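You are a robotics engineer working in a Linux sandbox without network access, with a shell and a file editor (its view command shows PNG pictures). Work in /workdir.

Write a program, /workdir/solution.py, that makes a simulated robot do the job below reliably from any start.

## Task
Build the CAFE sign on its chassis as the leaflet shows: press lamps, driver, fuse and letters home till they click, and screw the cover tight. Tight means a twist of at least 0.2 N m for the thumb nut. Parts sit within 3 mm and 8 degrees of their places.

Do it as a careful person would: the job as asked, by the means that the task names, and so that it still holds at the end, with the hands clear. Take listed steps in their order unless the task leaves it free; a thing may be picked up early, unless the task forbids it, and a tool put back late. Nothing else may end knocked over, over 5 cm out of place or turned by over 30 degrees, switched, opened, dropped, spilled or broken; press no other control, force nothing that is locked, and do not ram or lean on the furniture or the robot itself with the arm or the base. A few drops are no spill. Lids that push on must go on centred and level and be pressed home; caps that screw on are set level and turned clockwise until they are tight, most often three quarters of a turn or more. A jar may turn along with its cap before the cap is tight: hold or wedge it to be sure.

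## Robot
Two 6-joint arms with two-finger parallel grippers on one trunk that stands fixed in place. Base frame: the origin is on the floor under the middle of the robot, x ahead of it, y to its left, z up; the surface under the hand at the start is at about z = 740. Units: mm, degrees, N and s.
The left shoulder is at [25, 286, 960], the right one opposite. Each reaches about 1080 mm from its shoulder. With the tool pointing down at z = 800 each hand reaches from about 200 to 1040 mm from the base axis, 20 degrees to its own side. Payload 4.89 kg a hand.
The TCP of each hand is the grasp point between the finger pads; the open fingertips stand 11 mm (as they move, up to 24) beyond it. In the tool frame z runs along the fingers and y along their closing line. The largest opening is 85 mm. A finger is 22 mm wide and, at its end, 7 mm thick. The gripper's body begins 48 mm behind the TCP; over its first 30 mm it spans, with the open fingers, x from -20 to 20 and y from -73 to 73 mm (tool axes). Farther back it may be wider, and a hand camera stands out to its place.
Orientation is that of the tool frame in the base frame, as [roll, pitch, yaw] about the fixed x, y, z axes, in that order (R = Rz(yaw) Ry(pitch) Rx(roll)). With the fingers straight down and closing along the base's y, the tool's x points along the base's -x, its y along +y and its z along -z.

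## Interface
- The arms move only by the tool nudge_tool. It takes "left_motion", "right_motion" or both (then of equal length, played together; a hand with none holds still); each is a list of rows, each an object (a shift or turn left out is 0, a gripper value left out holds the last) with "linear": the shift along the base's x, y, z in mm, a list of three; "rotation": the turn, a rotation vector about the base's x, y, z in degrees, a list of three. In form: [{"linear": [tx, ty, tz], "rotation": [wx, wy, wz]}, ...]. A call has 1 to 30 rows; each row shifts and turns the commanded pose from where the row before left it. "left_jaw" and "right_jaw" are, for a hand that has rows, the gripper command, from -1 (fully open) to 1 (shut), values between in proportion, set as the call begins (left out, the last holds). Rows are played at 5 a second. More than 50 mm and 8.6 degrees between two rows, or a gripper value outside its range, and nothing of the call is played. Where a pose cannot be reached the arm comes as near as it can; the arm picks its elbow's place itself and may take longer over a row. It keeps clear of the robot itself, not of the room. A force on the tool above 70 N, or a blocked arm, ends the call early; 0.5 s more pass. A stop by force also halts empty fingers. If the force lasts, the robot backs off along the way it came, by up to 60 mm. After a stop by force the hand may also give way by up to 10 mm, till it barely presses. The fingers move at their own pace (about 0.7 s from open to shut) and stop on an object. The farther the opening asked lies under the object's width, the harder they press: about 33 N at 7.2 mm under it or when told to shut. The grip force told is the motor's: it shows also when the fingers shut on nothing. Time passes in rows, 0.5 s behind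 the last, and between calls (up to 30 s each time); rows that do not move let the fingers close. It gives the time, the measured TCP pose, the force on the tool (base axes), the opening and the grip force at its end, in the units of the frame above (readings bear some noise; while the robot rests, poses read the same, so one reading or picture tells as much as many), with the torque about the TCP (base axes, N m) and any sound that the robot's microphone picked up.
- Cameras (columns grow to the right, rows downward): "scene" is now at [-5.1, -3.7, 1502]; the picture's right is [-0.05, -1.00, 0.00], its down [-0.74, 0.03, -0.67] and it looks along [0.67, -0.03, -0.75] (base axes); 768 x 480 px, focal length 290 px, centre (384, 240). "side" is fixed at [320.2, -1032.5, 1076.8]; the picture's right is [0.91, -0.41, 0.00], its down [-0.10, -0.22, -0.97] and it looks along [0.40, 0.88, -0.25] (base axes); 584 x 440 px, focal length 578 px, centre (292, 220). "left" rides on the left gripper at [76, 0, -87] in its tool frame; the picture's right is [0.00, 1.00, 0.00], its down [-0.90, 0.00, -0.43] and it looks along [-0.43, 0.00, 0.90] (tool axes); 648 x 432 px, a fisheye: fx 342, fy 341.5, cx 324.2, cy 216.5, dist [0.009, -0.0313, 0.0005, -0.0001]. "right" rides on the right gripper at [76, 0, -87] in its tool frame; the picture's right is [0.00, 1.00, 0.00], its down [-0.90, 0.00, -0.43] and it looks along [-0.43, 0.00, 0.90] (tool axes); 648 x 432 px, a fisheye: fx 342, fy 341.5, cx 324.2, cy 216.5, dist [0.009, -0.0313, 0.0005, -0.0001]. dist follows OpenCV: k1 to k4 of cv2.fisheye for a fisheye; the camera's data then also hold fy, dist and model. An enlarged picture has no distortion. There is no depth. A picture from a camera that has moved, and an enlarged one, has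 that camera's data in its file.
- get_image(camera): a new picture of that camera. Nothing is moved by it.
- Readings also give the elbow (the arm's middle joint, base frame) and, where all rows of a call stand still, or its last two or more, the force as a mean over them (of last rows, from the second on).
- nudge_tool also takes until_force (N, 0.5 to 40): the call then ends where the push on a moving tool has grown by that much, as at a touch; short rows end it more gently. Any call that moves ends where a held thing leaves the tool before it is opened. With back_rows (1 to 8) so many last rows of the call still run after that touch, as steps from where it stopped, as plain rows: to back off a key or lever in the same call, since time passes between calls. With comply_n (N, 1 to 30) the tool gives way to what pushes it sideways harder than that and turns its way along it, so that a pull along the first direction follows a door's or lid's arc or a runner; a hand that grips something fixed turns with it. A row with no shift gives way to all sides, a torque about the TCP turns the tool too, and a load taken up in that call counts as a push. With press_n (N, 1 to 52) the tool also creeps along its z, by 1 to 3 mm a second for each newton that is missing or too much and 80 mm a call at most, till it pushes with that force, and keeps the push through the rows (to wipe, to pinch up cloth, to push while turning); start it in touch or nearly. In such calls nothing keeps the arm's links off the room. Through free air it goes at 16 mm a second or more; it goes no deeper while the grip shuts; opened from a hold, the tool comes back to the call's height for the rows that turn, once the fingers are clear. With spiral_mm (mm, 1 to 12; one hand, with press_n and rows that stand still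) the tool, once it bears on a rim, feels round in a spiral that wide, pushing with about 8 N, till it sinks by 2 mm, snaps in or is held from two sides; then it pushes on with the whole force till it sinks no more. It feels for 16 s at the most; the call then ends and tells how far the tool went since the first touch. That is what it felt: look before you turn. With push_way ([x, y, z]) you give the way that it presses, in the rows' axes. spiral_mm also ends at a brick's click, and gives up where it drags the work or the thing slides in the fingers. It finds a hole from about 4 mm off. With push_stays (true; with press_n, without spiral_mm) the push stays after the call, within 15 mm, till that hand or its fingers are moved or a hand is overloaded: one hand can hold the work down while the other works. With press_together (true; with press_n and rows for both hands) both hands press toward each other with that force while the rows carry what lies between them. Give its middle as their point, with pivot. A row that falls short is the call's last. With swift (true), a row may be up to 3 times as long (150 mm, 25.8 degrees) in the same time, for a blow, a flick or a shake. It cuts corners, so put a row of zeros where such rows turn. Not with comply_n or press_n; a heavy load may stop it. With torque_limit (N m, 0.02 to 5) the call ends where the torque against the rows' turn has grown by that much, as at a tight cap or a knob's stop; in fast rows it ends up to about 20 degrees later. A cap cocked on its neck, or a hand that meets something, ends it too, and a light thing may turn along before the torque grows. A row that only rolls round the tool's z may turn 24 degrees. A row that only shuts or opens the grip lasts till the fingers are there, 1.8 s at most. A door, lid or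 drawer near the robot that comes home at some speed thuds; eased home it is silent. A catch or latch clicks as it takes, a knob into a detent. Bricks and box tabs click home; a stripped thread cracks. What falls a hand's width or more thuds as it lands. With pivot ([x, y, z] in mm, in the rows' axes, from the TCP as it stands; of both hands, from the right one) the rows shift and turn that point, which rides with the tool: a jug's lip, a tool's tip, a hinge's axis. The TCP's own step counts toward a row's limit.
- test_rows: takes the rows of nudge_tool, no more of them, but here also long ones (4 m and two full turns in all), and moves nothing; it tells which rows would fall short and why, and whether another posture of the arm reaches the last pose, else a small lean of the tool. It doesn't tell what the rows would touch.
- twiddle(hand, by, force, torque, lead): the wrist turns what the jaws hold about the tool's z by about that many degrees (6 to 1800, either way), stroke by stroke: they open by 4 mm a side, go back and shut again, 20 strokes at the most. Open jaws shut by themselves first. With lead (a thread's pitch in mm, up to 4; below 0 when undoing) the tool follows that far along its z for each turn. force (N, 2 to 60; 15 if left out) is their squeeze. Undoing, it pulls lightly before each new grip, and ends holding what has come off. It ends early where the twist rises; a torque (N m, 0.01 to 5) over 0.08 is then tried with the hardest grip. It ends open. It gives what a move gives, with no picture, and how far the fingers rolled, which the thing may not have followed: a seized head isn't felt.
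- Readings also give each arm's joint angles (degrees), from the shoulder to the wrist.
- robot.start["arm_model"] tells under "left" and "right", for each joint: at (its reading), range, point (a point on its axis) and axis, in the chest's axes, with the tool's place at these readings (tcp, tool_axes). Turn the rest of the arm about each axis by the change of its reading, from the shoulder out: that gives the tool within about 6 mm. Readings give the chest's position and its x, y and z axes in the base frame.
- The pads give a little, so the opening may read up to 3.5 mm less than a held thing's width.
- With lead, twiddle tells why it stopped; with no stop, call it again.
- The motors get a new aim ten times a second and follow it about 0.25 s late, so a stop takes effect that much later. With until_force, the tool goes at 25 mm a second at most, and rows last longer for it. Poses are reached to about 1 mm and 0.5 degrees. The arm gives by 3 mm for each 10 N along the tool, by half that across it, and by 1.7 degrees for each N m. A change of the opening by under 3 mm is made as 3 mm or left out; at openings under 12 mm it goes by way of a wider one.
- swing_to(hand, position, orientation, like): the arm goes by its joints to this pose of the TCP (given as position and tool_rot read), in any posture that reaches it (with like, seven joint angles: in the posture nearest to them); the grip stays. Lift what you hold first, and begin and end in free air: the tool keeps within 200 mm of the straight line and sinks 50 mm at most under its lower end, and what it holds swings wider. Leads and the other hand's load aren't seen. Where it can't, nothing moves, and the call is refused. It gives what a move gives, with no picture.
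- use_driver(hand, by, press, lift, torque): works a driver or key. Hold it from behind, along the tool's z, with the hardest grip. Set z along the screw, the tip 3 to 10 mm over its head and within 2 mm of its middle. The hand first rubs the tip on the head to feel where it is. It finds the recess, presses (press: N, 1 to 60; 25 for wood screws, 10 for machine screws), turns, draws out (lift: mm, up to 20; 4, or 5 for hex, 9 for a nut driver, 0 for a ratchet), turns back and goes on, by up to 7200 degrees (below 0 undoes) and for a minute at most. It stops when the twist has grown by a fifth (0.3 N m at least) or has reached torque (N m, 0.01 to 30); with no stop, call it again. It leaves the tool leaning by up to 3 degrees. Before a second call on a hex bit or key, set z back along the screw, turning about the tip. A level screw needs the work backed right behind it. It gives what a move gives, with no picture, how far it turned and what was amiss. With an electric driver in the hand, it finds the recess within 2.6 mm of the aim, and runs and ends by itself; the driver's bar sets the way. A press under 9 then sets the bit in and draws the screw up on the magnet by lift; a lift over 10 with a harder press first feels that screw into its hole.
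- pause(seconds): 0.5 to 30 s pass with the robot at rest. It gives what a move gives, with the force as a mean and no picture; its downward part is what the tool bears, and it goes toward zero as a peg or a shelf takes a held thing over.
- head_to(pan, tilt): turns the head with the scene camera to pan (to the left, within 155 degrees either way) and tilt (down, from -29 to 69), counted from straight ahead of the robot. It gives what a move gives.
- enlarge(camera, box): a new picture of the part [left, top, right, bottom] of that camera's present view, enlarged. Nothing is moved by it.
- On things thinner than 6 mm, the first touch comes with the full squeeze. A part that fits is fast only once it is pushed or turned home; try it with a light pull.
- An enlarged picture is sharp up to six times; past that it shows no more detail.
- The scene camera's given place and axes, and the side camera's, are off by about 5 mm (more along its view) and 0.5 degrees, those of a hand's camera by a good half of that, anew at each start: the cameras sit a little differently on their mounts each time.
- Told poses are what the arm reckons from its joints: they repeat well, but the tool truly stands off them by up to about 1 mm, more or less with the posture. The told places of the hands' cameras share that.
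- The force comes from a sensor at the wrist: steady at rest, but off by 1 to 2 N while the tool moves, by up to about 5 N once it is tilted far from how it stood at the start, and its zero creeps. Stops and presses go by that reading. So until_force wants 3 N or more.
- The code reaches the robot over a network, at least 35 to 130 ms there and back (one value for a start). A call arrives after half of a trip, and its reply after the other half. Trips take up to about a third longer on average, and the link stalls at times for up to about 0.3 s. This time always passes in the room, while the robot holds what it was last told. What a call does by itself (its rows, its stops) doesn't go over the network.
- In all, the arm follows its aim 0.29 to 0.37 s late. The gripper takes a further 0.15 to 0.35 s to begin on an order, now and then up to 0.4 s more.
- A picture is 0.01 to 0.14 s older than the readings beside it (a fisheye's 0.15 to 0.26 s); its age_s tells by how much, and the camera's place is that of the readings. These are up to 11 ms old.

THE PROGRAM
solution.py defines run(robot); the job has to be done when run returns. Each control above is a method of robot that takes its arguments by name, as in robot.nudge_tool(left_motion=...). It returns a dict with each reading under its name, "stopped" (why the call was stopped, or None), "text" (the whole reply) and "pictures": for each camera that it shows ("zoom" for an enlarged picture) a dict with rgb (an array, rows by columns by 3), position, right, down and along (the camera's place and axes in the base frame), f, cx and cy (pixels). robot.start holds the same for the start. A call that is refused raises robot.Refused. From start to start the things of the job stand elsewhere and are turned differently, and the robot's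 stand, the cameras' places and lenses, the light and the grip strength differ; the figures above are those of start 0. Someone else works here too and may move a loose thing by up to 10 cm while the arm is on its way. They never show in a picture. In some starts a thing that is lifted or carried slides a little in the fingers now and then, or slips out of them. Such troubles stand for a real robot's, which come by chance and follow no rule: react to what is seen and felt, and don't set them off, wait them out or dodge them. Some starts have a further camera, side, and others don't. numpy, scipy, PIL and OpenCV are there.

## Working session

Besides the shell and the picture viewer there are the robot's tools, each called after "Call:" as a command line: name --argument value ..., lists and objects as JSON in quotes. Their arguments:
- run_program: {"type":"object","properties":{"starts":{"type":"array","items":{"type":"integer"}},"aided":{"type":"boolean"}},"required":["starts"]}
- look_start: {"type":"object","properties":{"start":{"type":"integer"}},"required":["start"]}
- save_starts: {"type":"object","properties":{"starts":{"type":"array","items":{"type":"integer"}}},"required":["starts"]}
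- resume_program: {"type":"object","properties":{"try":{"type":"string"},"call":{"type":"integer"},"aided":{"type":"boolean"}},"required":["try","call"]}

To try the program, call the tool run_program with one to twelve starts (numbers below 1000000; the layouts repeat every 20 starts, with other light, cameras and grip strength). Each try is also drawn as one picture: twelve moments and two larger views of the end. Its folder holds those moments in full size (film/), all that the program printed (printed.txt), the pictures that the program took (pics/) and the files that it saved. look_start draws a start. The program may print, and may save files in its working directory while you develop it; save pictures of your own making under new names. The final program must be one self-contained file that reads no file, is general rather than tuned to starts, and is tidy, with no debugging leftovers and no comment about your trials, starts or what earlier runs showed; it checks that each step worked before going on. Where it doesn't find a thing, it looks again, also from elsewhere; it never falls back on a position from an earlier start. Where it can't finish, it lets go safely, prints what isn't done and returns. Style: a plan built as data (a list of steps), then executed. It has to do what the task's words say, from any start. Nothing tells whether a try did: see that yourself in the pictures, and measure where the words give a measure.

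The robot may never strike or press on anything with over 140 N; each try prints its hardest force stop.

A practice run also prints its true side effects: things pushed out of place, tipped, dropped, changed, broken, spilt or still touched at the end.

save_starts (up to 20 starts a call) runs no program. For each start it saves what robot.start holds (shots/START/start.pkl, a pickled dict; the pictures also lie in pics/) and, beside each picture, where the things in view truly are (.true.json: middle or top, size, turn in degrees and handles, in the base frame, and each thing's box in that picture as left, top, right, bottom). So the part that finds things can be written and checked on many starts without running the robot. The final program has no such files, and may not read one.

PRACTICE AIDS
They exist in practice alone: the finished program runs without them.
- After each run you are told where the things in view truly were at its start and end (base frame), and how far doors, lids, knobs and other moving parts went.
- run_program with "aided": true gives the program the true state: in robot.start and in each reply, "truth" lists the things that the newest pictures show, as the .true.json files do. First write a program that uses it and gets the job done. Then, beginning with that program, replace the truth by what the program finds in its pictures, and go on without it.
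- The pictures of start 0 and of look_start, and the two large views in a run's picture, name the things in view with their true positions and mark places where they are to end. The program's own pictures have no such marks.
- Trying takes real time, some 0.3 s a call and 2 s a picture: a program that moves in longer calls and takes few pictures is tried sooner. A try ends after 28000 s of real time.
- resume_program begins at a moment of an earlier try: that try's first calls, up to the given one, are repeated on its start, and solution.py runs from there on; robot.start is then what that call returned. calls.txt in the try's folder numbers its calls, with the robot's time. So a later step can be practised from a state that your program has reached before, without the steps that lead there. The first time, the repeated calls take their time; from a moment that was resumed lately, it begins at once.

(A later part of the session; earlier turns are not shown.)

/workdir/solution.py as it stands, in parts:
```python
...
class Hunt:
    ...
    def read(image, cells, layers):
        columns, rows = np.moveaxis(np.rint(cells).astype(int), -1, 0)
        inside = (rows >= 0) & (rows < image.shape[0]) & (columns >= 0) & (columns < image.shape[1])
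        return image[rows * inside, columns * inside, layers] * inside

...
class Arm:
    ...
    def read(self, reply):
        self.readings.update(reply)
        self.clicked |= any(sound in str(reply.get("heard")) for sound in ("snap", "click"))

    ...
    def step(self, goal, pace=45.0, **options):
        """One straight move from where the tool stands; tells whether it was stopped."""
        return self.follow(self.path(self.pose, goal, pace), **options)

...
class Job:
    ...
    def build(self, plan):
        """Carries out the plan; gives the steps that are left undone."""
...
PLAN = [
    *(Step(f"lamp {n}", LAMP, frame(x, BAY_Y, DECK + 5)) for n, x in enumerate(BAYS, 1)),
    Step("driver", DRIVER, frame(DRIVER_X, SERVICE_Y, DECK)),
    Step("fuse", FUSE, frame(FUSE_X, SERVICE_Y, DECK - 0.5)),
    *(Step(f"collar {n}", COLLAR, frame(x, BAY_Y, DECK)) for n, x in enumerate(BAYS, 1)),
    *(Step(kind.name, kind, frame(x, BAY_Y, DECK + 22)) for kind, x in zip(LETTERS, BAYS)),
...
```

```bash
cd /workdir && cat src/50_planning.py
```

```text
# ---------------------------------------------------------------- planning

SKY = TABLE + 76.0     # what travels above this height clears everything on the table
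TILTS = (0, -10, 10, -20, 20, -28, 28, -36, 36)
ROLLS = (0, -15, 15, -34, 34, 56)    # tilts for a part that has fallen; from -34 to 56 it makes a quarter turn
CANT = 17


@dataclass(eq=False)
class Grip:
    """A way for an arm to hold a kind of part."""
    arm: Arm
    kind: Kind
    turn: int
    tilt: int = 0     # about the fingers' closing line
    cant: int = 0     # across it, so that one finger stands higher than the other
    play: int = 14    # how much wider than the part the fingers open
    tips: tuple = ()  # where the fingertips go, if not to the kind's usual place

    @property
    def width(self):
        return self.kind.grips[self.turn]

    @property
    def opening(self):
        return self.width + self.play

    @cached_property
    def hold(self):
        """The tool's pose in the part's frame."""
        if self.tips:
            return frame(*self.tips, self.turn, self.tilt) @ DOWN @ frame(z=-fingertip(self.width))
        tilt, cant = np.radians([self.tilt, self.cant])
        tips = 5 + self.width / 2 * abs(np.sin(cant)) if self.cant else self.kind.grip_height
        middle = (tips + self.kind.height) / 2
        beyond = (middle - tips - 11 * abs(np.sin(tilt))) / np.cos(tilt) / np.cos(cant)
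        return frame(0, 0, middle, self.turn, self.tilt, self.cant) @ DOWN @ frame(z=beyond - fingertip(self.width))


@dataclass
class Route:
    """The next leg of a part's way: to its seat, or to a spot on the table for a new grip."""
    thing: Thing
    grip: Grip
    goal: np.ndarray
    seats: bool
    cost: float


def rests(thing):
    """The ways to lay the thing on one of its sides with its y axis, which the fingers span, nearly where a level one is now.

    Gives for each the quarter turns then still needed, a block in that pose with the thing's size, and its surface."""
    kind, pose = thing.kind, thing.pose
    spins = [0]
    if kind.period < 90:
        spins = np.degrees(np.arctan2(pose[2, 1], pose[2, 0])) + np.arange(0, 90 if abs(pose[2, 2]) > 0.9 else 1, 15)
    for spin, quarter in product(spins, QUARTER_TURNS):
        rest = frame(yaw=-spin)
        rest[:3, :3] = quarter @ rest[:3, :3]
        length, width, height = size = np.abs(quarter) @ kind.size
        rest[:3, 3] = [0, 0, height / 2] - rest[:3, :3] @ kind.middle
        block = Thing(replace(kind, solids=[box(0, 0, length, width, 0, height)], grips={0: round(width)}), pose @ inverse(rest))
        if width < 70 and abs(block.pose[2, 1]) < 0.55:
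            up = abs(quarter[2, 2]) if kind.two_sided else quarter[2, 2]
            unwieldy = up == 0 and size[np.argmin(np.abs(quarter[:2, 2]))] > 70
            yield 1 - up + unwieldy, block, apply(rest, aspects_of(kind).surface + kind.middle)


def bites(block, surface, tilt):
    """Places for the fingertips on the block, from the deepest to the highest, with how poorly they hold.

    They clear what it lies on now, and the table when it is set down."""
    length, width, height = block.kind.size
    tips = np.mgrid[-length / 2:length / 2:21j, 0:1, 2:height:21j].reshape(3, -1).T
    across, _, along = (frame(pitch=tilt) @ DOWN)[:3, :3].T
    aside, behind = np.abs(surface @ across - (tips @ across)[:, None]), (tips @ along)[:, None] - surface @ along
    padded = (aside < 10) & (behind > 1) & (behind < 30)
    touch = np.min([padded[:, side * surface[:, 1] > width / 2 - 1].mean(axis=1) for side in (-1, 1)], axis=0)
    middles = padded @ surface / np.maximum(padded.sum(axis=1), 1)[:, None]
    flaws = np.linalg.norm(middles - block.kind.middle, axis=1) / 10 + 0.5 / (touch / max(touch.max(), 0.01) + 0.01)
    up = block.pose[2, :3]
    over = tips @ up - 11 * abs(across @ up) - width / 2 * abs(up[1]) - (surface @ up).min()
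    fits = (tips[:, 2] - 11 * abs(across[2]) > 2.5) & ~np.any((aside < 26) & (behind > 42) | (behind > 88), axis=1)
    for clearance in (2.5, 7, 11):
        rated = np.where(fits & (over > clearance), flaws, np.inf)
        if rated.min() < 8:
            yield tuple(tips[np.argmin(rated)]), rated.min()


class Bench:
    """What is known to stand on the table, and the ways to get at it."""

    def __init__(self, arms):
        self.arms = arms
        self.room = None
        self.sign = Thing(CHASSIS, np.eye(4))
        self.loose = []
        self.missing = {kind: kind.count for kind in PARTS}

    @property
    def sky(self):
        """SKY, or more if a part stands on end."""
        return max([SKY] + [2 * thing.middle[2] - TABLE + 15 for thing in self.loose])

    def aloft(self, tool, opening, load=None):
        """The tool's pose, raised until the hand and its load are in the sky."""
        points = hand_points(round(opening))
        if load:
            points = np.vstack([points, apply(load.pose, load.kind.corners)])
        return shifted(tool, z=max(0.0, self.sky - apply(tool, points)[:, 2].min()))

    def add_to_sign(self, kind, seat):
        solids = self.sign.kind.solids + [solid.placed(seat) for solid in kind.solids]
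        self.sign.kind = replace(self.sign.kind, solids=solids)
        self.missing[kind] -= 1

    def obstacles(self, near, reach, but=None):
        things = [thing for thing in self.loose if thing is not but and apart(thing.pose, near) < reach + thing.kind.radius]
        body = [(thing.kind.bulk, thing.pose) for thing in things]
        if but is not self.sign and apart(self.sign.pose, near) < reach + self.sign.kind.radius:
            body += [(solid, pose) for solid, pose in self.sign.body if solid.z1 - solid.z0 > 2]
        return body

    def headroom(self, arm, tool, opening):
        """How far the arm stays from the wall and the leaflet, and its wrist from the things on the table."""
        points, joints = apply(tool, hand_points(round(opening))), arm.posture(tool).joints
        gaps = [self.room.wall - points[:, 1].max(), self.room.wall - joints[:, 1].max() - 55, joints[:, 2].min() - SKY - 45]
        for solid, pose in self.room.leaflet:
            back = inverse(pose)
            gaps += [solid.distance(apply(back, points)).min(), solid.distance(apply(back, joints)).min() - 60]
        return min(gaps)

    def effort(self, grip, pose, but=None, caution=0):
        """How awkward the grip is on a part with that pose; infinite if it can't be done."""
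        arm, tool, opening = grip.arm, pose @ grip.hold, grip.opening
        postures = [arm.posture(shifted(tool, z=rise)) for rise in (0, SKY - pose[2, 3])]
        spare, roll = min(p.spare for p in postures), max(abs(p.roll) for p in postures)
        if spare < 7 or roll > 165:
            return np.inf
        points = apply(tool, np.vstack([hand_points(opening), hand_points(grip.width + 4)]))
        gap = min(self.headroom(arm, tool, opening) - 3, 12.0 if points[:, 2].min() > TABLE + 2 else 0.0)
        points = points[points[:, 2] < self.sky]
        obstacles = self.obstacles(pose, 120, but)
        for where in {id(at): at for _, at in obstacles}.values():
            local = apply(inverse(where), points)
            for solid in (solid for solid, at in obstacles if at is where):
                gap = min(gap, solid.distance(local[local[:, 2] < solid.z1 + 12]).min(initial=np.inf))
        if gap < 1.0:
            return np.inf
        strain = abs(grip.tilt) / 8 + abs(grip.cant) / 4 + max(0, 35 - spare) / 12 + (roll / 130) ** 2
        return strain + (12 - gap) ** 2 / 20 + caution / gap ** 2

    def options(self, kind, pose, tilts=(0,), but=None, **manner):
        """The possible grips with their efforts, the easiest first."""
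        grips = [Grip(arm, kind, turn, tilt, **manner) for arm in self.arms for turn in kind.grips for tilt in tilts]
        rated = [(self.effort(grip, pose, but), grip) for grip in grips]
        return sorted((pair for pair in rated if pair[0] < np.inf), key=lambda pair: pair[0])

    def picks(self, thing):
        """The ways to take the thing off the table; awkward ones only if there are no others."""
        manners = [{}, {"play": 6}]
        if thing.kind.height - 12 > min(thing.kind.grips.values()) * np.sin(np.radians(CANT)):
            manners += [{"cant": CANT}, {"cant": -CANT}]
        for index, manner in enumerate(manners):
            if found := self.options(thing.kind, thing.pose, TILTS + (-45, 45) * bool(index), thing, **manner):
                return found
        return []

    def route(self, kind, seat):
        """The best next leg for getting a loose part of the kind into the seat."""
        fits = self.options(kind, self.sign.pose @ seat, play=8)
        things = [thing for thing in self.loose if thing.kind is kind]
        if not fits or not things:
            raise Trouble(f"no {kind.name} is in sight" if fits else "no hand reaches the seat")
        routes = []
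        for thing in things:
            for effort, grip in self.options(kind, thing.pose, but=thing):
                routes += [Route(thing, grip, seat @ frame(yaw=fit.turn - grip.turn), True, effort + fitting)
                           for fitting, fit in fits
                           if fit.arm is grip.arm and (fit.turn - grip.turn) % max(kind.period, 1) == 0]
        if min((route.cost for route in routes), default=np.inf) > 5:
            routes += [route for thing in things for route in self.detours(thing, fits)]
        if not routes:
            raise Trouble(f"no hand can take the {kind.name}")
        return min(routes, key=lambda route: route.cost)

    def detours(self, thing, fits):
        """Legs to free spots where a hand that reaches the seat can take the thing over."""
        kind = thing.kind
        picks = list({pick[1].arm: pick for pick in reversed(self.picks(thing))}.values())
        fits = list({(fit[1].arm, fit[1].turn % max(kind.period, 1)): fit for fit in reversed(fits)}.values())
        for effort, grip in picks:
            for fitting, fit in fits:
                for spot in self.spots(thing, grip.arm, fit.arm):
                    poses = [frame(*spot, TABLE, yaw) for yaw in range(0, 360, 45)]
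                    costs = [self.effort(grip, pose, but=thing) + self.handover(fit, pose, thing) for pose in poses]
                    if min(costs) < np.inf:
                        cost = effort + fitting + min(costs) + 2
                        yield Route(thing, grip, poses[np.argmin(costs)], False, cost)
                        if min(costs) < 3:
                            break

    def righting(self, thing):
        """The best leg for a part that lies anyhow: to a free spot, and nearer to upright if that can be done."""
        legs = []
        for (turns, block, surface), tilt in product(rests(thing), ROLLS):
            lean = np.degrees(np.arccos((block.pose @ frame(pitch=tilt))[2, 2].clip(-1, 1)))
            for tips, flaw in bites(block, surface, tilt) if lean < 62 else ():
                for arm, play in product(self.arms, (14, 7)):
                    grip = Grip(arm, block.kind, 0, tilt, play=play, tips=tips)
                    cost = 20 * turns + flaw + lean / 8 + 28 / play + self.effort(grip, block.pose, but=thing, caution=60)
                    legs.append((cost, grip, block))
        for cost, grip, block in sorted(legs, key=lambda leg: leg[0]):
            top = (inverse(block.pose) @ thing.pose)[:3, 2]
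            top[2] = abs(top[2]) if thing.kind.two_sided else top[2]
            for goal in self.resting_places(grip, thing, top) if cost < np.inf else ():
                return Route(block, grip, goal, False, cost)
        raise Trouble(f"no hand can take the {thing.kind.name} where it lies")

    def resting_places(self, grip, thing, top=(0, 0, 1)):
        """Poses on the table in which the grip can leave the thing; unless its `top` is up, with room to roll it on."""
        onward = Grip(grip.arm, thing.kind, 0, -34, tips=(0, 0, 14))
        facing = frame(yaw=np.degrees(np.arctan2(-top[1], -top[0])))
        for spot in self.spots(thing, grip.arm, count=20):
            poses = [frame(*spot, TABLE, yaw) for yaw in range(0, 360, 45)]
            efforts = [self.effort(grip, pose, but=thing) + (top[2] < 0.5 and self.effort(onward, pose @ facing, but=thing))
                       for pose in poses]
            if min(efforts) < np.inf:
                yield poses[np.argmin(efforts)]

    def handover(self, fit, pose, thing):
        """The effort of taking the thing from that pose with any grip that fits like `fit`."""
        turns = [turn for turn in fit.kind.grips if (turn - fit.turn) % max(fit.kind.period, 1) == 0]
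        turn = min(turns, key=lambda turn: abs(wrap(turn + yaw_of(pose))))
        return self.effort(Grip(fit.arm, fit.kind, turn), pose, but=thing)

    def leeway(self, thing, points):
        """How much room there would be round the thing at each of the points on the table."""
        room = self.room.inland_at(points) - 20
        for solid, pose in self.obstacles(thing.pose, np.inf, but=thing):
            room = np.minimum(room, solid.distance(apply(inverse(pose), points + [0, 0, 5])))
        return room - thing.kind.radius

    def spots(self, thing, *arms, count=6):
        """A few roomy places for the thing that the arms reach well."""
        points = self.room.survey.grid[::8, ::8].reshape(-1, 3)
        room = self.leeway(thing, points)
        stretch = np.max([np.hypot(*(points - arm.base)[:, :2].T) for arm in arms], axis=0)
        merit = np.minimum(room, 45) - np.maximum(stretch - 870, 0) / 3 - np.hypot(*(points - self.sign.pose[:3, 3])[:, :2].T) / 30
        chosen = []
        for index in np.argsort(-np.where(room > 0, merit, -np.inf))[:min(50 * count, np.sum(room > 0))]:
            if len(chosen) < count and all(np.hypot(*(points[index, :2] - spot)) > 45 for spot in chosen):
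                chosen.append(points[index, :2])
        return chosen

    def pull(self, steps):
        """The shortest shift of the chassis that brings all the steps' seats within easy reach."""
        def spare(shift):
            seats = [shifted(self.sign.pose @ step.seat, *shift) for step in steps]
            return min(max(arm.posture(frame(*seat[:2, 3], SKY + 32) @ DOWN).spare for arm in self.arms) for seat in seats)

        def merit(shift):
            back = inverse(shifted(self.sign.pose, *shift))
            gaps = [CHASSIS.bulk.distance(apply(back @ thing.pose, thing.kind.bulk.corners)).min() for thing in self.loose]
            length = np.hypot(*shift)
            return min(spare(shift), 18) - length / 10 - 8 * (length > 48.5) + min([*gaps, 8]) / 3

        if spare((0, 0)) > 11:
            return None
        return max(product(range(-120, 1, 4), range(-80, 81, 8)), key=merit)
```

```bash
cd /workdir && cat src/60_job.py src/90_plan.py
```

```text
# ---------------------------------------------------------------- the work

HEAD_POSES = ((0, 45), (10, 40), (-10, 50))
SURVEY_AREA = (450, -800), (1180, 820)
SURVEY_STRIPS = ((820, 250), (330, -230), (-150, -800))
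IN_FRONT = np.array([[x, y, TABLE] for x in range(600, 900, 12) for y in range(-500, 500, 12)])
LOOKOUTS = ((760, 150), (760, 420), (520, 420), (520, 150), (520, -150), (520, -480), (760, -480), (760, -150))
# How far a held part may have moved along the pads, across them and down, and tipped between them. One camera
# can hardly tell these apart: a part sits aside after a grip, slides while it is carried, and tips on a rim.
ASIDE, SLID, TIPPED = (2, 2, 0.3, 0.4), (0.1, 1, 5, 0.4), (1.5, 1, 1.5, 4)
PITCH, TIGHT = 0.8, 0.3    # of the studs' thread; the twist given to the nuts in N m
LEAST_TURNS, MOST_TURNS = 3, 16


class Job:
    def __init__(self, robot):
        self.robot = robot
        readings = dict(robot.start)
        self.arms = [Arm(robot, side, readings) for side in ("left", "right")]
        self.bench = Bench(self.arms)
        self.head, self.head_poses = Camera(), cycle(HEAD_POSES)
        self.trace = frame(*LOOKOUTS[0], TABLE)    # where the part in work was last

    # ------------------------------------------------------------ getting about

    def park(self, arm):
        if np.linalg.norm((arm.pose - arm.rest)[:3, 3]) > 20:
            self.travel(arm, arm.rest)

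    def travel(self, arm, goal, opening=None):
        """Goes over everything on the table to the goal, or to where it is above SKY."""
        if goal is not arm.rest:
            self.park(self.arms[1 - self.arms.index(arm)])
        widest = max(arm.opening, opening or 0)
        arm.rise(self.bench.aloft(arm.pose, arm.opening, arm.load)[2, 3])
        goal = self.bench.aloft(goal, opening or arm.opening, arm.load)
        middle = (arm.pose + goal)[:3, 3] / 2
        inland = frame(min(middle[0], 680), min(middle[1], 300), 900) @ DOWN
        ways = [arm.path(arm.pose, goal, 45), arm.path(arm.pose, inland, 45) + arm.path(inland, goal, 45)[1:]]
        ways = [[arm.pose] + [self.bench.aloft(pose, widest, arm.load) for pose in way[1:-1]] + [goal] for way in ways]
        if self.bench.room:
            gaps = [min(self.bench.headroom(arm, pose, widest) for pose in way) for way in ways]
            ways = ways if gaps[0] > min(12, gaps[1] - 1) else ways[1:]
        if arm.follow(ways[0], opening=opening):
            raise Trouble(f"the {arm.side} arm was stopped: {arm.readings['stopped']}")
        if np.linalg.norm((arm.pose - goal)[:3, 3]) > 3:
            arm.move(goal)

    # ------------------------------------------------------------ looking

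    def head_views(self):
        """Pictures of the whole table, taken with both arms at rest."""
        for arm in self.arms:
            self.park(arm)
        whole = View(self.robot.get_image(camera="scene")["pictures"]["scene"], Camera())
        views = []
        for strip in SURVEY_STRIPS:
            pixels = whole.project([[x, y, TABLE] for x, _ in SURVEY_AREA for y in strip]).clip(0, whole.rgb.shape[1::-1])
            area = [int(edge) for edge in (*pixels.min(axis=0), *pixels.max(axis=0))]
            views.append(View(self.robot.enlarge(camera="scene", box=area)["pictures"]["zoom"], self.head))
        return views

    def survey(self, views, doubted=None):
        """Finds the table, the chassis, the leaflet and the loose parts in the head's views.

        The head can't tell which way up a part lies, so it leaves the doubted kind alone."""
        bench, hands = self.bench, [(solid, arm.rest) for arm in self.arms for solid in hand_solids(85)]
        rough = Map(views, *SURVEY_AREA, 5.0, IN_FRONT, hands).match(bench.sign.kind, np.array([780.0, 0]), 400)
        seen = Map(views, *SURVEY_AREA, 2.0, IN_FRONT, hands)
        sign = seen.sharpen(seen.match(bench.sign.kind, rough.pose[:2, 3], 30))
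        if sign.score < 0.55:
            raise Trouble("the chassis is not in sight")
        if apart(sign.pose, bench.sign.pose) > 8 or abs(wrap(yaw_of(sign.pose) - yaw_of(bench.sign.pose))) > 5:
            bench.sign = sign
        bench.room, bench.loose = Room(seen), [thing for thing in bench.loose if thing.kind is doubted]
        seen.explain(sign.body)
        bench.room.find_leaflet()
        for kind in PARTS:
            if bench.missing[kind] and kind is not doubted:
                bench.loose += seen.find(kind, bench.missing[kind])
        log_survey(self, sign)  #dbg

    def circle(self, arm, point, swing, back, radius=None):
        """Views of the point from three sides, and what of the hand hides part of each."""
        for place in np.linspace(point[:2], (600, 0), 25):
            poses = [frame(*place, TABLE + 155, turn) @ frame(x=-back) @ DOWN for turn in (-swing, 0, swing)]
            if all(min(self.bench.headroom(arm, pose, 85), arm.posture(pose).spare) > 15 for pose in poses):
                break
        views, screens = [], []
        for pose in poses:
            self.travel(arm, pose, opening=85)
            arm.play([STILL])
            views.append(arm.look(point, radius))
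            screens.append(arm.fingers)
        return views, screens

    def hunt(self, kind, point, radius=None):
        """The likeliest pose of an unknown part of the kind: anywhere in view, or within `radius` of the point."""
        bench, arm = self.bench, self.arms[int(point[1] < 0)]
        reach, step = (radius + 70, 0.5 + radius / 200) if radius else (230, 1.3)
        maps = [self.flatten(view, frame(*point), reach, step, screens + bench.room.leaflet)
                for view, screens in zip(*self.circle(arm, point, 110, 30, radius and radius + 45))]
        for seen in maps:
            seen.open &= bench.room.inland_at(seen.grid) > -10
        thing = Hunt(kind, maps, bench.sign, bench.loose).best()
        log_hunt(self, kind, point, radius, maps, thing)  #dbg
        return thing

    def locate(self, kind):
        """Finds a part of the kind that is not on the list, looking first where it was last."""
        places = sorted(LOOKOUTS, key=lambda place: apart(frame(*place), self.trace))
        for place in [self.trace[:2, 3], *places]:
            hunch = self.hunt(kind, np.r_[place, TABLE])
            if hunch.score > 0.42 and (thing := self.hunt(kind, hunch.middle, kind.radius)).score > 0.65:
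                self.trace = thing.pose
                return thing
        raise Trouble(f"the {kind.name} is nowhere to be seen")

    def calibrate_hand(self, arm):
        """Finds how the hand's camera sits, from three views of the chassis; finds the chassis too."""
        sign = self.bench.sign
        views, screens = self.circle(arm, sign.pose[:3, 3], 80, 0)
        seen = self.flatten(views[1], sign.pose, 260, 2.5, screens[1])
        guess = seen.sharpen(seen.match(sign.kind, sign.pose[:2, 3], 60))
        pose, agreement = calibrate(views, screens, sign.kind.solids, guess.pose, [10, 10, 3, 3, 3, 4, 0.4, 0.4, 0.4])
        note("calibrated", arm.side, six(pose), six(arm.camera.mount), agreement, guess.score)  #dbg
        if agreement < 0.3:
            arm.camera = Camera()
            raise Trouble(f"the {arm.side} hand's camera does not make out the chassis")
        sign.pose = pose

    def prepare(self):
        """Learns the table and the cameras' errors."""
        pan, tilt = next(self.head_poses)
        self.robot.head_to(pan=pan, tilt=tilt)
        views = self.head_views()
        self.survey(views)
        seen = self.bench.sign.pose
        for arm in sorted(self.arms, key=lambda arm: arm.sign * seen[1, 3]):
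            self.calibrate_hand(arm)
        exact = self.bench.sign.pose
        view = min(views, key=lambda view: abs(view.project(seen[:3, 3])[0] - view.rgb.shape[1] / 2))
        self.head.mount = inverse(view.told) @ exact @ inverse(seen) @ view.pose
        self.survey(views)
        self.bench.sign.pose = exact

    def flatten(self, view, middle, reach, step, screens):
        return Map([view], middle[:2, 3] - reach, middle[:2, 3] + reach, step, self.bench.room.ground, screens)

    def spot(self, arm, thing):
        """Finds the thing anew with the hand's camera; tells whether it is about where it was."""
        kind, before = thing.kind, thing.pose
        seen = self.flatten(arm.look(), before, 150 + kind.radius, 1.0 + kind.radius / 70, arm.fingers)
        seen.explain([pair for other in (self.bench.sign, *self.bench.loose) if other is not thing for pair in other.body])
        found = seen.find(kind, 2, [before[:2, 3]])
        note("  spotted", kind.name, [(six(f.pose), round(f.score, 2)) for f in found], "expected", six(before))  #dbg
        if not found:
            raise Trouble(f"the {kind.name} is gone from its place")
        pose = min((match.pose for match in found), key=lambda pose: apart(pose, before))
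        turned = wrap(yaw_of(pose) - yaw_of(before), kind.period) if kind.period else 0
        thing.pose = frame(*pose[:3, 3], yaw_of(before) + turned)
        return apart(pose, before) < 20 and abs(turned) < 16

    def sight_sign(self, arm, view):
        """The chassis's pose as this arm's camera sees it from where it is."""
        sign, screens = self.bench.sign, arm.fingers + arm.cargo
        pose, agreement = refine(view, sign.kind.solids, sign.pose, [4, 4, 1.2, 1.5, 0.3, 0.3], (5, 2.5, 1.2, 0.8), screens, 2.0)
        if agreement < 0.5:
            note("  sign not where expected", agreement)  #dbg
            found = self.flatten(view, sign.pose, 320, 3.0, screens).match(sign.kind, sign.pose[:2, 3], 110)
            pose, agreement = refine(view, sign.kind.solids, found.pose, [8, 8, 1.2, 3, 0.3, 0.3], (12, 6, 3, 1.5, 0.8), screens, 2.0)
        log_fit("sign", arm, view, sign.kind.solids, sign.pose, pose, agreement, screens)  #dbg
        if agreement < 0.5:
            raise Trouble("the chassis is not where it was")
        sign.pose = level(pose)
        return pose

    def sight_load(self, arm, doubts, view=None):
        """Measures how the part sits in the fingers, in a close view unless one is given."""
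        load, kind = arm.load, arm.load.kind
        reaches = (6, 3, 1.5, 1) if view else (3, 1.5, 0.8, 0.6)
        view = view or arm.look(apply(arm.pose @ load.pose, [0, 0, kind.height / 2]), min(kind.radius + 8, 70))
        axes = frame(yaw=yaw_of(inverse(load.pose)))
        solids = [solid.placed(inverse(axes)) for solid in kind.solids]
        guess = arm.pose @ load.pose @ axes
        screens = [(solid, arm.pose) for solid in hand_solids(load.grip.width + 4)[3:]] + self.bench.sign.body
        doubts = [*doubts[:3], 0.6 if kind.period else 1e-3, doubts[3], 0.2]
        pose, agreement = refine(view, solids, guess, doubts, reaches, screens, 1.0)
        log_fit(kind.name, arm, view, solids, guess, pose, agreement, screens)  #dbg
        load.pose = inverse(arm.pose) @ pose @ inverse(axes)

    # ------------------------------------------------------------ handling

    def take(self, grip, pose):
        """Closes the fingers on the part that has this pose."""
        arm, tool = grip.arm, pose @ grip.hold
        way_out = np.cross(tool[:3, 1], np.cross([0, 0, 1], tool[:3, 1]))
        top = apply(pose, grip.kind.corners)[:, 2].max()
        arm.move(shifted(tool, *way_out * max(top + 6 - apply(tool, hand_points(grip.opening))[:, 2].min(), 26)))
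        if arm.lower(tool):
            raise Trouble(f"the fingers met something on their way to the {grip.kind.name}")
        arm.shut()
        if abs(arm.opening - grip.width) > 3.5:
            arm.play([STILL], opening=grip.opening)
            raise Trouble(f"the fingers missed the {grip.kind.name}")
        held = inverse(grip.hold)
        held[[0, 2], 3] = (inverse(arm.pose) @ pose)[[0, 2], 3]
        arm.load = Load(grip, held, pose)

    def set_down(self, arm, spot):
        kind, tool = arm.load.kind, spot @ inverse(arm.load.pose)
        self.travel(arm, tool)
        zero = arm.push
        arm.lower(shifted(tool, z=7))
        arm.lower(shifted(tool, z=-5), pace=2.0, force=3.5)
        arm.relax(zero)
        self.trace = level(arm.pose @ arm.load.pose)
        self.bench.loose.append(Thing(kind, self.trace))
        arm.let_go()

    def put_away(self, arm):
        """Leaves what the hand holds on a free spot of the table, or else where it came from."""
        load = arm.load
        self.set_down(arm, next(self.bench.resting_places(load.grip, Thing(load.kind, arm.pose @ load.pose)), load.origin))

    def fetch(self, step):
        """Gets a part into a hand that can put it in; gives that hand and the part's seat."""
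        bench = self.bench
        for _ in range(8):
            route = bench.route(step.kind, step.seat)
            thing, grip, arm, self.trace = route.thing, route.grip, route.grip.arm, route.thing.pose
            note(step.name, "route", arm.side, grip.turn, grip.tilt, six(route.thing.pose), route.seats, six(route.goal), round(route.cost, 1))  #dbg
            self.travel(arm, thing.pose @ grip.hold, opening=grip.opening)
            if not self.spot(arm, thing) or bench.effort(grip, thing.pose, but=thing) == np.inf:
                continue
            self.take(grip, thing.pose)
            bench.loose.remove(thing)
            if route.seats:
                return arm, route.goal
            self.set_down(arm, route.goal)
        raise Trouble(f"the {step.kind.name} could not be fetched")

    def recover(self, kind):
        """Finds the part that gave trouble, however it lies, and stands it upright on a free spot."""
        bench = self.bench
        listed = [thing for thing in bench.loose if thing.kind is kind]
        if len(listed) == bench.missing[kind]:
            bench.loose.remove(min(listed, key=lambda thing: apart(thing.pose, self.trace)))
        for legs in range(6):
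            thing = self.locate(kind)
            bench.loose = [other for other in bench.loose if other.kind in PARTS] + [thing]
            if thing.stands and (legs or bench.leeway(thing, level(thing.pose)[None, :3, 3]) > 5):
                thing.pose = level(thing.pose)
                return
            try:
                route = bench.righting(thing)
                note("righting", route.grip.arm.side, route.grip.tilt, route.grip.play, np.round(route.grip.tips, 1), route.grip.kind.size, six(route.thing.pose @ route.grip.hold), six(route.goal), route.cost)  #dbg
                self.travel(route.grip.arm, route.thing.pose @ route.grip.hold, opening=route.grip.opening)
                self.take(route.grip, route.thing.pose)
            finally:
                bench.loose.remove(thing)
            self.set_down(route.grip.arm, route.goal)
        raise Trouble(f"the {kind.name} could not be set upright")

    def draw_near(self, steps):
        """Slides the chassis closer, by its fuse holder, if a seat is beyond easy reach."""
        bench = self.bench
        shift = bench.pull(steps)
        if shift is None:
            return
        holder = frame(FUSE_X, SERVICE_Y, DECK)
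        options = bench.options(HOLDER, bench.sign.pose @ holder, TILTS[:5], play=10)
        if not options:
            raise Trouble("no hand reaches the chassis")
        grip = options[0][1]
        arm = grip.arm
        note("pull", shift, arm.side, grip.turn, grip.tilt)  #dbg
        self.travel(arm, bench.sign.pose @ holder @ grip.hold, opening=grip.opening)
        self.take(grip, self.sight_sign(arm, arm.look()) @ holder)
        try:
            arm.move(shifted(arm.pose, *shift), pace=6.0)
        finally:
            arm.let_go()
        bench.sign.pose = shifted(bench.sign.pose, *shift)
        arm.rise(SKY + 40)
        self.sight_sign(arm, arm.look())

    def aim(self, arm, seat, sign, doubts):
        """Lines the held part up just over its seat; gives the chassis's pose as seen from there."""
        load, kind = arm.load, arm.load.kind
        hover = shifted(sign @ seat @ inverse(load.pose), z=kind.lead + 3)
        if arm.pose[2, 3] > hover[2, 3] + 8:
            if apart(arm.pose, hover) > 3:
                arm.move(shifted(hover, z=arm.pose[2, 3] - hover[2, 3]))
            arm.lower(hover)
        sign = self.sight_sign(arm, arm.look())
        self.sight_load(arm, doubts)
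        note("  off at hover", six(inverse(sign @ seat) @ arm.pose @ load.pose))  #dbg
        arm.move(shifted(sign @ seat @ inverse(load.pose), z=kind.lead), within=0.8, pace=5.0)
        return sign

    def insert(self, arm, seat):
        """Pushes the held part past the rim of its seat; gives the tool's goal and its unloaded push."""
        load, kind = arm.load, arm.load.kind
        self.sight_load(arm, ASIDE)
        self.travel(arm, self.bench.sign.pose @ seat @ inverse(load.pose))
        view = arm.look()
        sign = self.sight_sign(arm, view)
        self.sight_load(arm, SLID, view)
        for attempt in range(4):
            sign = self.aim(arm, seat, sign, ASIDE if attempt else SLID)
            goal, zero = sign @ seat @ inverse(load.pose), arm.push
            arm.clicked = False
            if kind.lead < kind.rim + 10 or not arm.lower(shifted(goal, z=kind.rim + 3), pace=3.0, force=4.0):
                arm.lower(shifted(goal, z=-1.5), pace=1.5, force=3.5)
            note("  touched at", six(inverse(sign @ seat) @ arm.pose @ load.pose))  #dbg
            if arm.over(goal) < kind.rim + 4:
                arm.press(kind.push, max(arm.over(goal), 0) + 2)
                arm.relax(zero)
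                note("  pushed to", six(inverse(sign @ seat) @ arm.pose @ load.pose), arm.clicked)  #dbg
                if attempt and not arm.clicked and arm.over(goal) > 0.58 * kind.rim:
                    arm.play([STILL] * 2, press_n=kind.push, spiral_mm=3)
                    note("  felt", six(inverse(sign @ seat) @ arm.pose @ load.pose), arm.clicked)  #dbg
            if arm.over(goal) < 0.58 * kind.rim or kind.clicks and arm.clicked:
                return goal, zero
            arm.rise(goal[2, 3] + kind.lead + 3)
        raise Trouble(f"the {kind.name} does not go into its seat")

    def misfit(self, arm, seat):
        """How far the held part's corners are seen to be from their places, at the most."""
        sign = self.sight_sign(arm, arm.look())
        self.sight_load(arm, TIPPED)
        corners = arm.load.kind.corners
        note("  misfit", six(inverse(sign @ seat) @ arm.pose @ arm.load.pose))  #dbg
        return np.linalg.norm(apply(inverse(sign @ seat) @ arm.pose @ arm.load.pose, corners) - corners, axis=1).max()

    def press_home(self, arm, seat, goal, zero):
        """Presses harder till the part has clicked; one that doesn't click has to be seen in its place."""
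        kind = arm.load.kind
        for force in (30, 36):
            if kind.clicks and not arm.clicked:
                arm.press(force, max(arm.over(goal), 0) + 2)
                arm.relax(zero)
                note("  pressed", force, arm.over(goal), arm.clicked)  #dbg
        if not (arm.clicked if kind.clicks else self.misfit(arm, seat) < 1.9):
            raise Trouble(f"the {kind.name} does not go home")

    def screw(self, arm):
        """Runs the held nut down its stud and tightens it; takes it off again if it binds early or never."""
        arm.play([{"rotation": [0, 0, -15]}] * 4, press_n=6)
        load, arm.load = arm.load, None
        turned, tight = arm.twiddle(MOST_TURNS, PITCH, torque=TIGHT)
        note("  tight after", turned, tight)  #dbg
        if not tight or turned < LEAST_TURNS:
            arm.twiddle(-turned - 2, -PITCH)
            arm.load = load if arm.opening < load.grip.width + 3.5 else None
            raise Trouble("the nut does not come tight on the cover")
        dev_torque(arm)  #dbg

    def fit(self, step):
        arm, seat = self.fetch(step)
        goal, zero = self.insert(arm, seat)
        if step.kind is NUT:
            self.screw(arm)
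        else:
            self.press_home(arm, seat, goal, zero)
        dev_seated(self, arm, seat)  #dbg
        self.bench.add_to_sign(step.kind, seat)
        arm.let_go()
        arm.rise(self.bench.aloft(arm.pose, arm.opening)[2, 3])
        dev_released(self, arm, step, seat)  #dbg

    # ------------------------------------------------------------ the whole job

    def clear_hands(self):
        for arm in self.arms:
            if arm.load:
                self.put_away(arm)
        for arm in self.arms:
            self.park(arm)

    def persist(self, action, kind=None):
        """Does the action; after trouble, frees the hands, takes a fresh look and tries again.

        The part of that kind is looked at closely if it has slipped, or gives trouble once more."""
        doubted = None
        for attempt in range(6):
            try:
                if attempt:
                    self.clear_hands()
                    self.survey(self.head_views(), doubted)
                if doubted:
                    self.recover(doubted)
                return action()
            except Slipped as slip:
                print(f"trouble: {slip}")
                note("TROUBLE", slip)  #dbg
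                doubted, self.trace = kind, slip.pose
            except (Trouble, self.robot.Refused, ValueError, IndexError) as trouble:
                print(f"trouble: {trouble}")
                note("TROUBLE", trouble, "" if isinstance(trouble, Trouble) else traceback.format_exc())  #dbg
                doubted = kind if attempt else None
        raise Trouble("out of attempts")

    def build(self, plan):
        """Carries out the plan; gives the steps that are left undone."""
        todo = list(plan)
        try:
            self.persist(self.prepare)
            self.persist(lambda: self.draw_near(todo))
            while todo:
                self.persist(lambda: self.fit(todo[0]), todo[0].kind)
                todo.pop(0)
        except Trouble:
            pass
        with suppress(Trouble):
            self.persist(self.clear_hands)
        return todo
# ---------------------------------------------------------------- the plan

@dataclass
class Step:
    name: str
    kind: Kind
    seat: np.ndarray    # in the chassis's frame


PLAN = [
    *(Step(f"lamp {n}", LAMP, frame(x, BAY_Y, DECK + 5)) for n, x in enumerate(BAYS, 1)),
    Step("driver", DRIVER, frame(DRIVER_X, SERVICE_Y, DECK)),
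    Step("fuse", FUSE, frame(FUSE_X, SERVICE_Y, DECK - 0.5)),
    *(Step(f"collar {n}", COLLAR, frame(x, BAY_Y, DECK)) for n, x in enumerate(BAYS, 1)),
    *(Step(kind.name, kind, frame(x, BAY_Y, DECK + 22)) for kind, x in zip(LETTERS, BAYS)),
    Step("cover", COVER, frame(0, SERVICE_Y, DECK)),
    *(Step(f"nut {n}", NUT, frame(x, SERVICE_Y, DECK + 28)) for n, x in enumerate(STUDS, 1)),
]
```

```bash
cd /workdir && cp -r src src_bak8 && mkdir -p finalsrc && cat > finalsrc/run.py <<'EOF'
def run(robot):
    undone = Job(robot).build(PLAN)
    if undone:
        print("not done:", ", ".join(step.name for step in undone))
    else:
        print("the sign is built")
EOF
cat > final.py <<'EOF'
import glob,re,ast,builtins,sys
parts=[]
for f in sorted(glob.glob('/workdir/src/*.py'))+['/workdir/finalsrc/run.py']:
    lines=[l for l in open(f).read().split('\n') if not l.rstrip().endswith('#dbg')]
    parts.append('\n'.join(lines).strip('\n'))
text='\n\n\n'.join(parts)+'\n'
out=sys.argv[1] if len(sys.argv)>1 else '/workdir/solution.py'
open(out,'w').write(text)
tree=ast.parse(text)
defs={};uses=set()
for n in ast.walk(tree):
    if isinstance(n,(ast.FunctionDef,ast.ClassDef)): defs[n.name]=n.lineno
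    elif isinstance(n,ast.Name):
        if isinstance(n.ctx,ast.Store): defs.setdefault(n.id,n.lineno)
        else: uses.add(n.id)
    elif isinstance(n,ast.Attribute):
        if isinstance(n.ctx,ast.Store): defs.setdefault(n.attr,n.lineno)
        else: uses.add(n.attr)
    elif isinstance(n,ast.alias): defs[(n.asname or n.name)]=0
    elif isinstance(n,ast.arg): defs.setdefault(n.arg,n.lineno)
print('unused:',[(k,v) for k,v in defs.items() if k not in uses and not k.startswith('_') and k!='run'])
names={n.id for n in ast.walk(tree) if isinstance(n,ast.Name) and isinstance(n.ctx,ast.Load)}
print('undefined:',[k for k in names if k not in defs and not hasattr(builtins,k)])
for fn in ast.walk(tree):
    if isinstance(fn,ast.FunctionDef):
        st={n.id for n in ast.walk(fn) if isinstance(n,ast.Name) and isinstance(n.ctx,ast.Store)}|{a.arg for a in fn.args.args}
        ld={n.id for n in ast.walk(fn) if isinstance(n,ast.Name) and isinstance(n.ctx,ast.Load)}
        u=[k for k in st-ld if k not in('_','self')]
        if u: print('unused local',fn.name,u)
L=text.split('\n'); print(len(L),'lines; longest',max(map(len,L)),'; over 125:',sum(len(l)>125 for l in L))
EOF
python3 final.py /tmp/final_try.py; sh rl.sh 023 2>/dev/null | head -5; cat lg.sh rl.sh seg.sh; ls runs | tail -30
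```

```text
unused: [('twist', 917)]
undefined: ['trouble', 'slip']
unused local sight_load ['agreement']
1757 lines; longest 138 ; over 125: 9

# lg.sh run : the log without moves and fits
grep -v "      \.\|    fit \|spotted\|slid?\|off at hover" runs/$1/log.txt | sed 's/ [0-9]*r\]/]/' | cut -c1-${2:-150}
# rl.sh run : short recovery log
grep -h "DROP\|TROUBLE\|hunt\|righting\|DONE\|pull\|not where\|tight" runs/$1/log.txt | grep -v "None ->.*score [1]\.\|slipped out" | sed 's/ [0-9]*s [0-9]*r\]/]/; s/hunt [a-zA-Z ]*\[[^]]*\]/h/; s/\(DROP [a-zA-Z ]*\).*/\1/; s/\(righting [a-z]* [-0-9]* [0-9]*\) .* \([0-9.]*\)$/\1 \2/; s/  */ /g; s/\.[0-9]* \([-0-9]*\)\.[0-9]* \([0-9]*\)\.[0-9]* *\] up/ \1 \2] up/' | cut -c1-110 | head -${2:-135} | paste -sd'|' | sed 's/|\(\[[0-9]*\] DROP\)/\n\1/g'
# seg.sh run from to [width]: log lines of those calls
awk -F'[][ ]' -v a=$2 -v b=$3 '$2>=a && $2<=b' runs/$1/log.txt | sed 's/ [0-9]*s [0-9]*r\]/]/; s/  */ /g; s/stopped in row.*/STOP/; s/ T \[[^]]*\]//' | cut -c1-${4:-190}
019_start600
019_start602
019_start603
019_start606
019_start607
019_start608
019_start609
019_start612
019_start616
019_start617
019_start618
019_start619
020_start608
021_start608
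022_start600
022_start605
022_start608
022_start616
023_start701
023_start704
023_start705
023_start706
023_start708
023_start709
023_start710
023_start711
023_start713
023_start714
023_start715
023_start716
```

```bash
cd /workdir && grep -n TROUBLE runs/023_start705/log.txt runs/023_start709/log.txt runs/023_start706/log.txt runs/019_start609/log.txt | cut -c1-200
```

```text
runs/023_start705/log.txt:354:[277 411s 917r] TROUBLE the part slipped out of the fingers
runs/023_start705/log.txt:440:[353 555s 1237r] TROUBLE the cover does not go home 
runs/023_start705/log.txt:512:[412 805s 1729r] TROUBLE the part slipped out of the fingers
runs/023_start705/log.txt:589:[500 1018s 2001r] TROUBLE the part slipped out of the fingers
runs/023_start709/log.txt:118:[100 172s 349r] TROUBLE the lamp does not go home 
runs/023_start709/log.txt:178:[149 256s 533r] TROUBLE the lamp does not go home 
runs/023_start706/log.txt:84:[76 128s 257r] TROUBLE the lamp is gone from its place 
runs/023_start706/log.txt:94:[86 152s 306r] TROUBLE the lamp is gone from its place 
runs/023_start706/log.txt:221:[204 372s 712r] TROUBLE the fingers missed the driver 
runs/023_start706/log.txt:596:[498 991s 1884r] TROUBLE the part slipped out of the fingers
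runs/023_start706/log.txt:620:[527 1071s 1991r] TROUBLE the part slipped out of the fingers
runs/019_start609/log.txt:116:[96 154s 380r] TROUBLE the lamp does not go home
runs/019_start609/log.txt:306:[238 381s 857r] TROUBLE the part slipped out of the fingers
runs/019_start609/log.txt:449:[353 573s 1210r] TROUBLE the part slipped out of the fingers
```

```bash
cd /workdir && sh seg.sh 023_start709 80 101 230; echo; sh seg.sh 023_start709 131 150 230
```

```text
[80] . l 1 [0.0, 0.0, 0.0] {'t_jaw': 0.25} -> [826.1, 101.8, 795.3] [179.7, 0.4, 80.0] F [-1.0, -0.1, -0.3] w 32.8 
[81] . l 2 [0.0, 0.0, 43.9] {} -> [826.4, 101.9, 839.0] [179.6, 0.4, 80.0] F [-0.1, 0.7, 0.6] w 32.8 
[81] DONE lamp 2
[81] lamp 3 route left 180 0 [589.47, 193.79, 740.0, 101.13, 0.0, 0.0] True [36.0, 31.0, 27.0, -180.0, 0.0, 0.0] 3.4
[82] . l 6 [-236.9, 91.9, -0.6] {'t_jaw': 0.11} -> [589.4, 194.2, 838.6] [-179.8, 0.1, 101.2] F [-0.3, -0.2, 0.5] w 37.7 
[83] spotted lamp [([589.6, 195.07, 740.0, 101.48, 0.0, 0.0], 0.74)] expected [589.47, 193.79, 740.0, 101.13, 0.0, 0.0]
[84] . l 2 [0.2, 0.9, -45.4] {} -> [590.0, 194.5, 792.7] [-179.8, -0.5, 101.1] F [0.1, 0.8, 1.3] w 37.7 
[85] . l 6 [-0.4, 0.6, -25.5] {'force': 5.0} -> [589.1, 195.3, 767.4] [179.7, 0.2, 101.5] F [0.0, 0.0, 0.0] w 37.7 
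[86] . l 1 [0.0, 0.0, 0.0] {'t_jaw': 1.0} -> [589.1, 195.2, 767.3] [179.7, 0.2, 102.0] F [-0.5, 0.2, -0.1] w 23.9 
[87] fit lamp # 24 [0.23, -0.01, 0.04, 0.02, 0.08, -0.02] q 0.65 
[88] . l 3 [0.0, 0.0, 76.0] {} -> [589.0, 195.0, 843.0] [179.7, 0.2, 102.0] F [-0.4, -0.1, -1.1] w 23.9 
[89] . l 20 [249.5, -20.6, 0.3] {} -> [838.8, 175.3, 843.2] [-179.6, 0.1, -100.2] F [-0.4, 0.3, 0.8] w 23.9 
[90] fit sign # 25 [-0.08, 0.01, 0.35, 0.04, 0.14, -0.09] q 0.88 [863.04, 134.05, 740.35, 80.36, 0.14, -0.09]
[90] fit lamp # 25 [-0.01, 0.45, -4.91, 0.13, -0.0, -0.0] q 0.48 
[91] . l 6 [0.0, -0.9, -27.8] {'force': 5.0} -> [838.7, 174.7, 815.5] [179.9, 0.0, -99.7] F [-0.4, -0.2, 0.0] w 23.9 
[92] fit sign # 26 [0.27, 0.05, 0.2, 0.01, 0.1, -0.08] q 0.89 [863.04, 134.33, 740.2, 80.37, 0.1, -0.08]
[93] fit lamp # 27 [-0.01, 0.05, -0.06, 0.22, -0.01, -0.01] q 0.61 
[93] off at hover [0.0, -0.25, 16.17, 0.3, 0.03, -0.15]
[94] . l 1 [0.2, -0.0, -3.2] {} -> [838.9, 174.7, 812.5] [179.9, 0.0, -99.7] F [-0.4, -0.3, 0.8] w 23.9 
[95] . l 10 [-0.0, -0.0, -14.7] {'force': 3.5} -> [839.2, 174.7, 803.6] [179.9, 0.0, -100.2] F [-0.7, 0.3, 0.6] w 23.9 STOP
[95] touched at [-0.11, 0.24, 4.27, -0.2, 0.03, -0.15]
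[96] . l 22 [0.0, 0.0, -21.3] {'force': 20} -> [839.1, 174.7, 803.6] [-179.9, 0.1, -100.1] F [-1.6, 0.7, 2.7] w 23.9 STOP
[96] pushed to [-0.15, 0.25, 4.27, -0.1, 0.13, 0.05] False
[97] . l 29 [0.0, 0.0, -28.8] {'force': 30} -> [839.3, 174.2, 802.5] [179.9, -0.1, -100.0] F [-1.3, 0.9, 3.8] w 23.9 STOP
[98] . l 1 [0.0, 0.0, 0.9] {} -> [839.3, 174.2, 802.5] [179.8, -0.2, -100.0] F [-0.5, 0.6, 0.9] w 23.9 
[98] pressed 30 3.17 False
[99] . l 30 [0.0, 0.0, -32.2] {'force': 36} -> [839.4, 174.2, 802.3] [179.9, -0.2, -100.0] F [-1.7, 0.4, 3.8] w 23.9 STOP
[100] . l 1 [0.0, 0.0, 0.9] {} -> [839.4, 174.2, 802.3] [179.8, -0.2, -100.0] F [-0.5, 0.5, 0.6] w 23.9 
[100] pressed 36 2.97 False
[100] TROUBLE the lamp does not go home 
[101] . l 2 [0.0, 0.0, 46.0] {} -> [839.5, 174.2, 848.1] [179.9, -0.2, -100.0] F [-0.8, 0.6, -0.5] w 23.9 

[131] spotted lamp [([765.73, 363.19, 740.0, 110.84, 0.0, 0.0], 0.79)] expected [764.72, 362.05, 740.0, 110.71, 0.0, 0.0]
[132] . l 2 [1.1, 1.5, -46.1] {} -> [765.8, 362.7, 793.1] [179.8, -0.3, 111.1] F [0.5, 0.7, 0.2] w 37.7 
[133] . l 6 [-0.1, 0.5, -25.9] {'force': 5.0} -> [765.8, 363.5, 767.5] [179.9, 0.2, 110.6] F [-0.6, 0.1, 0.5] w 37.7 
[134] . l 1 [0.0, 0.0, 0.0] {'t_jaw': 1.0} -> [765.9, 363.4, 767.2] [179.9, 0.2, 110.6] F [0.0, -0.1, -0.3] w 23.9 
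[135] fit lamp # 37 [0.05, 0.12, -0.02, 0.12, 0.12, -0.01] q 0.67 
[136] . l 3 [0.0, 0.0, 76.1] {} -> [765.9, 363.3, 843.3] [179.9, 0.2, 110.6] F [-0.4, 0.5, -0.6] w 23.9 
[137] . l 19 [85.0, -117.5, -0.1] {} -> [852.1, 245.2, 843.6] [-179.7, 0.1, -99.7] F [0.0, 0.3, 0.9] w 23.9 
[138] fit sign # 38 [-0.2, -0.61, 0.24, 0.06, 0.12, 0.03] q 0.85 [863.79, 134.01, 740.24, 80.42, 0.12, 0.03]
[138] fit lamp # 38 [-0.01, 0.26, -5.9, -0.1, -0.11, -0.0] q 0.43 
[139] . l 6 [-0.5, 0.5, -27.5] {'force': 5.0} -> [851.2, 245.6, 816.2] [179.8, 0.0, -99.7] F [0.5, 0.7, 0.1] w 23.9 
[140] fit sign # 39 [0.26, -0.08, 0.47, -0.03, 0.13, 0.03] q 0.88 [863.92, 134.25, 740.47, 80.39, 0.13, 0.03]
[141] fit lamp # 40 [-0.02, -0.02, -0.27, -0.16, -0.17, 0.0] q 0.49 
[141] off at hover [0.39, -0.63, 15.57, -0.24, 0.28, -0.16]
[142] . l 1 [0.6, 0.4, -2.6] {} -> [851.6, 246.5, 813.1] [179.8, -0.5, -99.2] F [-0.3, 1.3, 0.2] w 23.9 
[143] . l 10 [0.2, -0.5, -14.0] {'force': 3.5} -> [851.6, 246.2, 803.3] [-179.7, -0.3, -99.3] F [-0.9, 0.4, 0.9] w 23.9 STOP
[143] touched at [-0.12, -0.04, 2.67, 0.16, -0.02, 0.35]
[144] . l 20 [0.0, 0.0, -19.7] {'force': 20} -> [851.6, 246.2, 803.2] [-179.7, -0.3, -99.3] F [-1.1, 0.5, 3.6] w 23.9 STOP
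[145] . l 1 [0.0, 0.0, 1.1] {} -> [851.6, 246.2, 803.3] [-179.7, -0.3, -99.3] F [-0.2, -0.3, 0.7] w 23.9 
[145] pushed to [-0.12, -0.04, 2.67, 0.16, -0.02, 0.35] False
[146] . l 28 [0.0, 0.0, -27.2] {'force': 30} -> [852.3, 245.6, 802.2] [-179.7, -0.3, -99.3] F [-0.7, 0.4, 4.1] w 23.9 STOP
[147] . l 1 [0.0, 0.0, 1.3] {} -> [851.2, 246.7, 802.1] [-179.7, -0.3, -99.3] F [-0.3, -0.2, 0.4] w 23.9 
[147] pressed 30 1.47 False
[148] . l 30 [0.0, 0.0, -30.5] {'force': 36} -> [852.1, 246.8, 801.9] [-179.7, -0.3, -99.3] F [-1.1, 0.6, 3.1] w 23.9 STOP
[149] . l 1 [0.0, 0.0, 0.9] {} -> [852.0, 246.8, 801.9] [-179.7, -0.3, -99.3] F [-0.2, 0.3, 0.6] w 23.9 
[149] pressed 36 1.27 False
[149] TROUBLE the lamp does not go home 
[150] . l 2 [0.0, 0.0, 47.6] {} -> [851.6, 246.9, 848.8] [-179.8, -0.3, -99.3] F [0.5, 0.8, -0.5] w 23.9 
```

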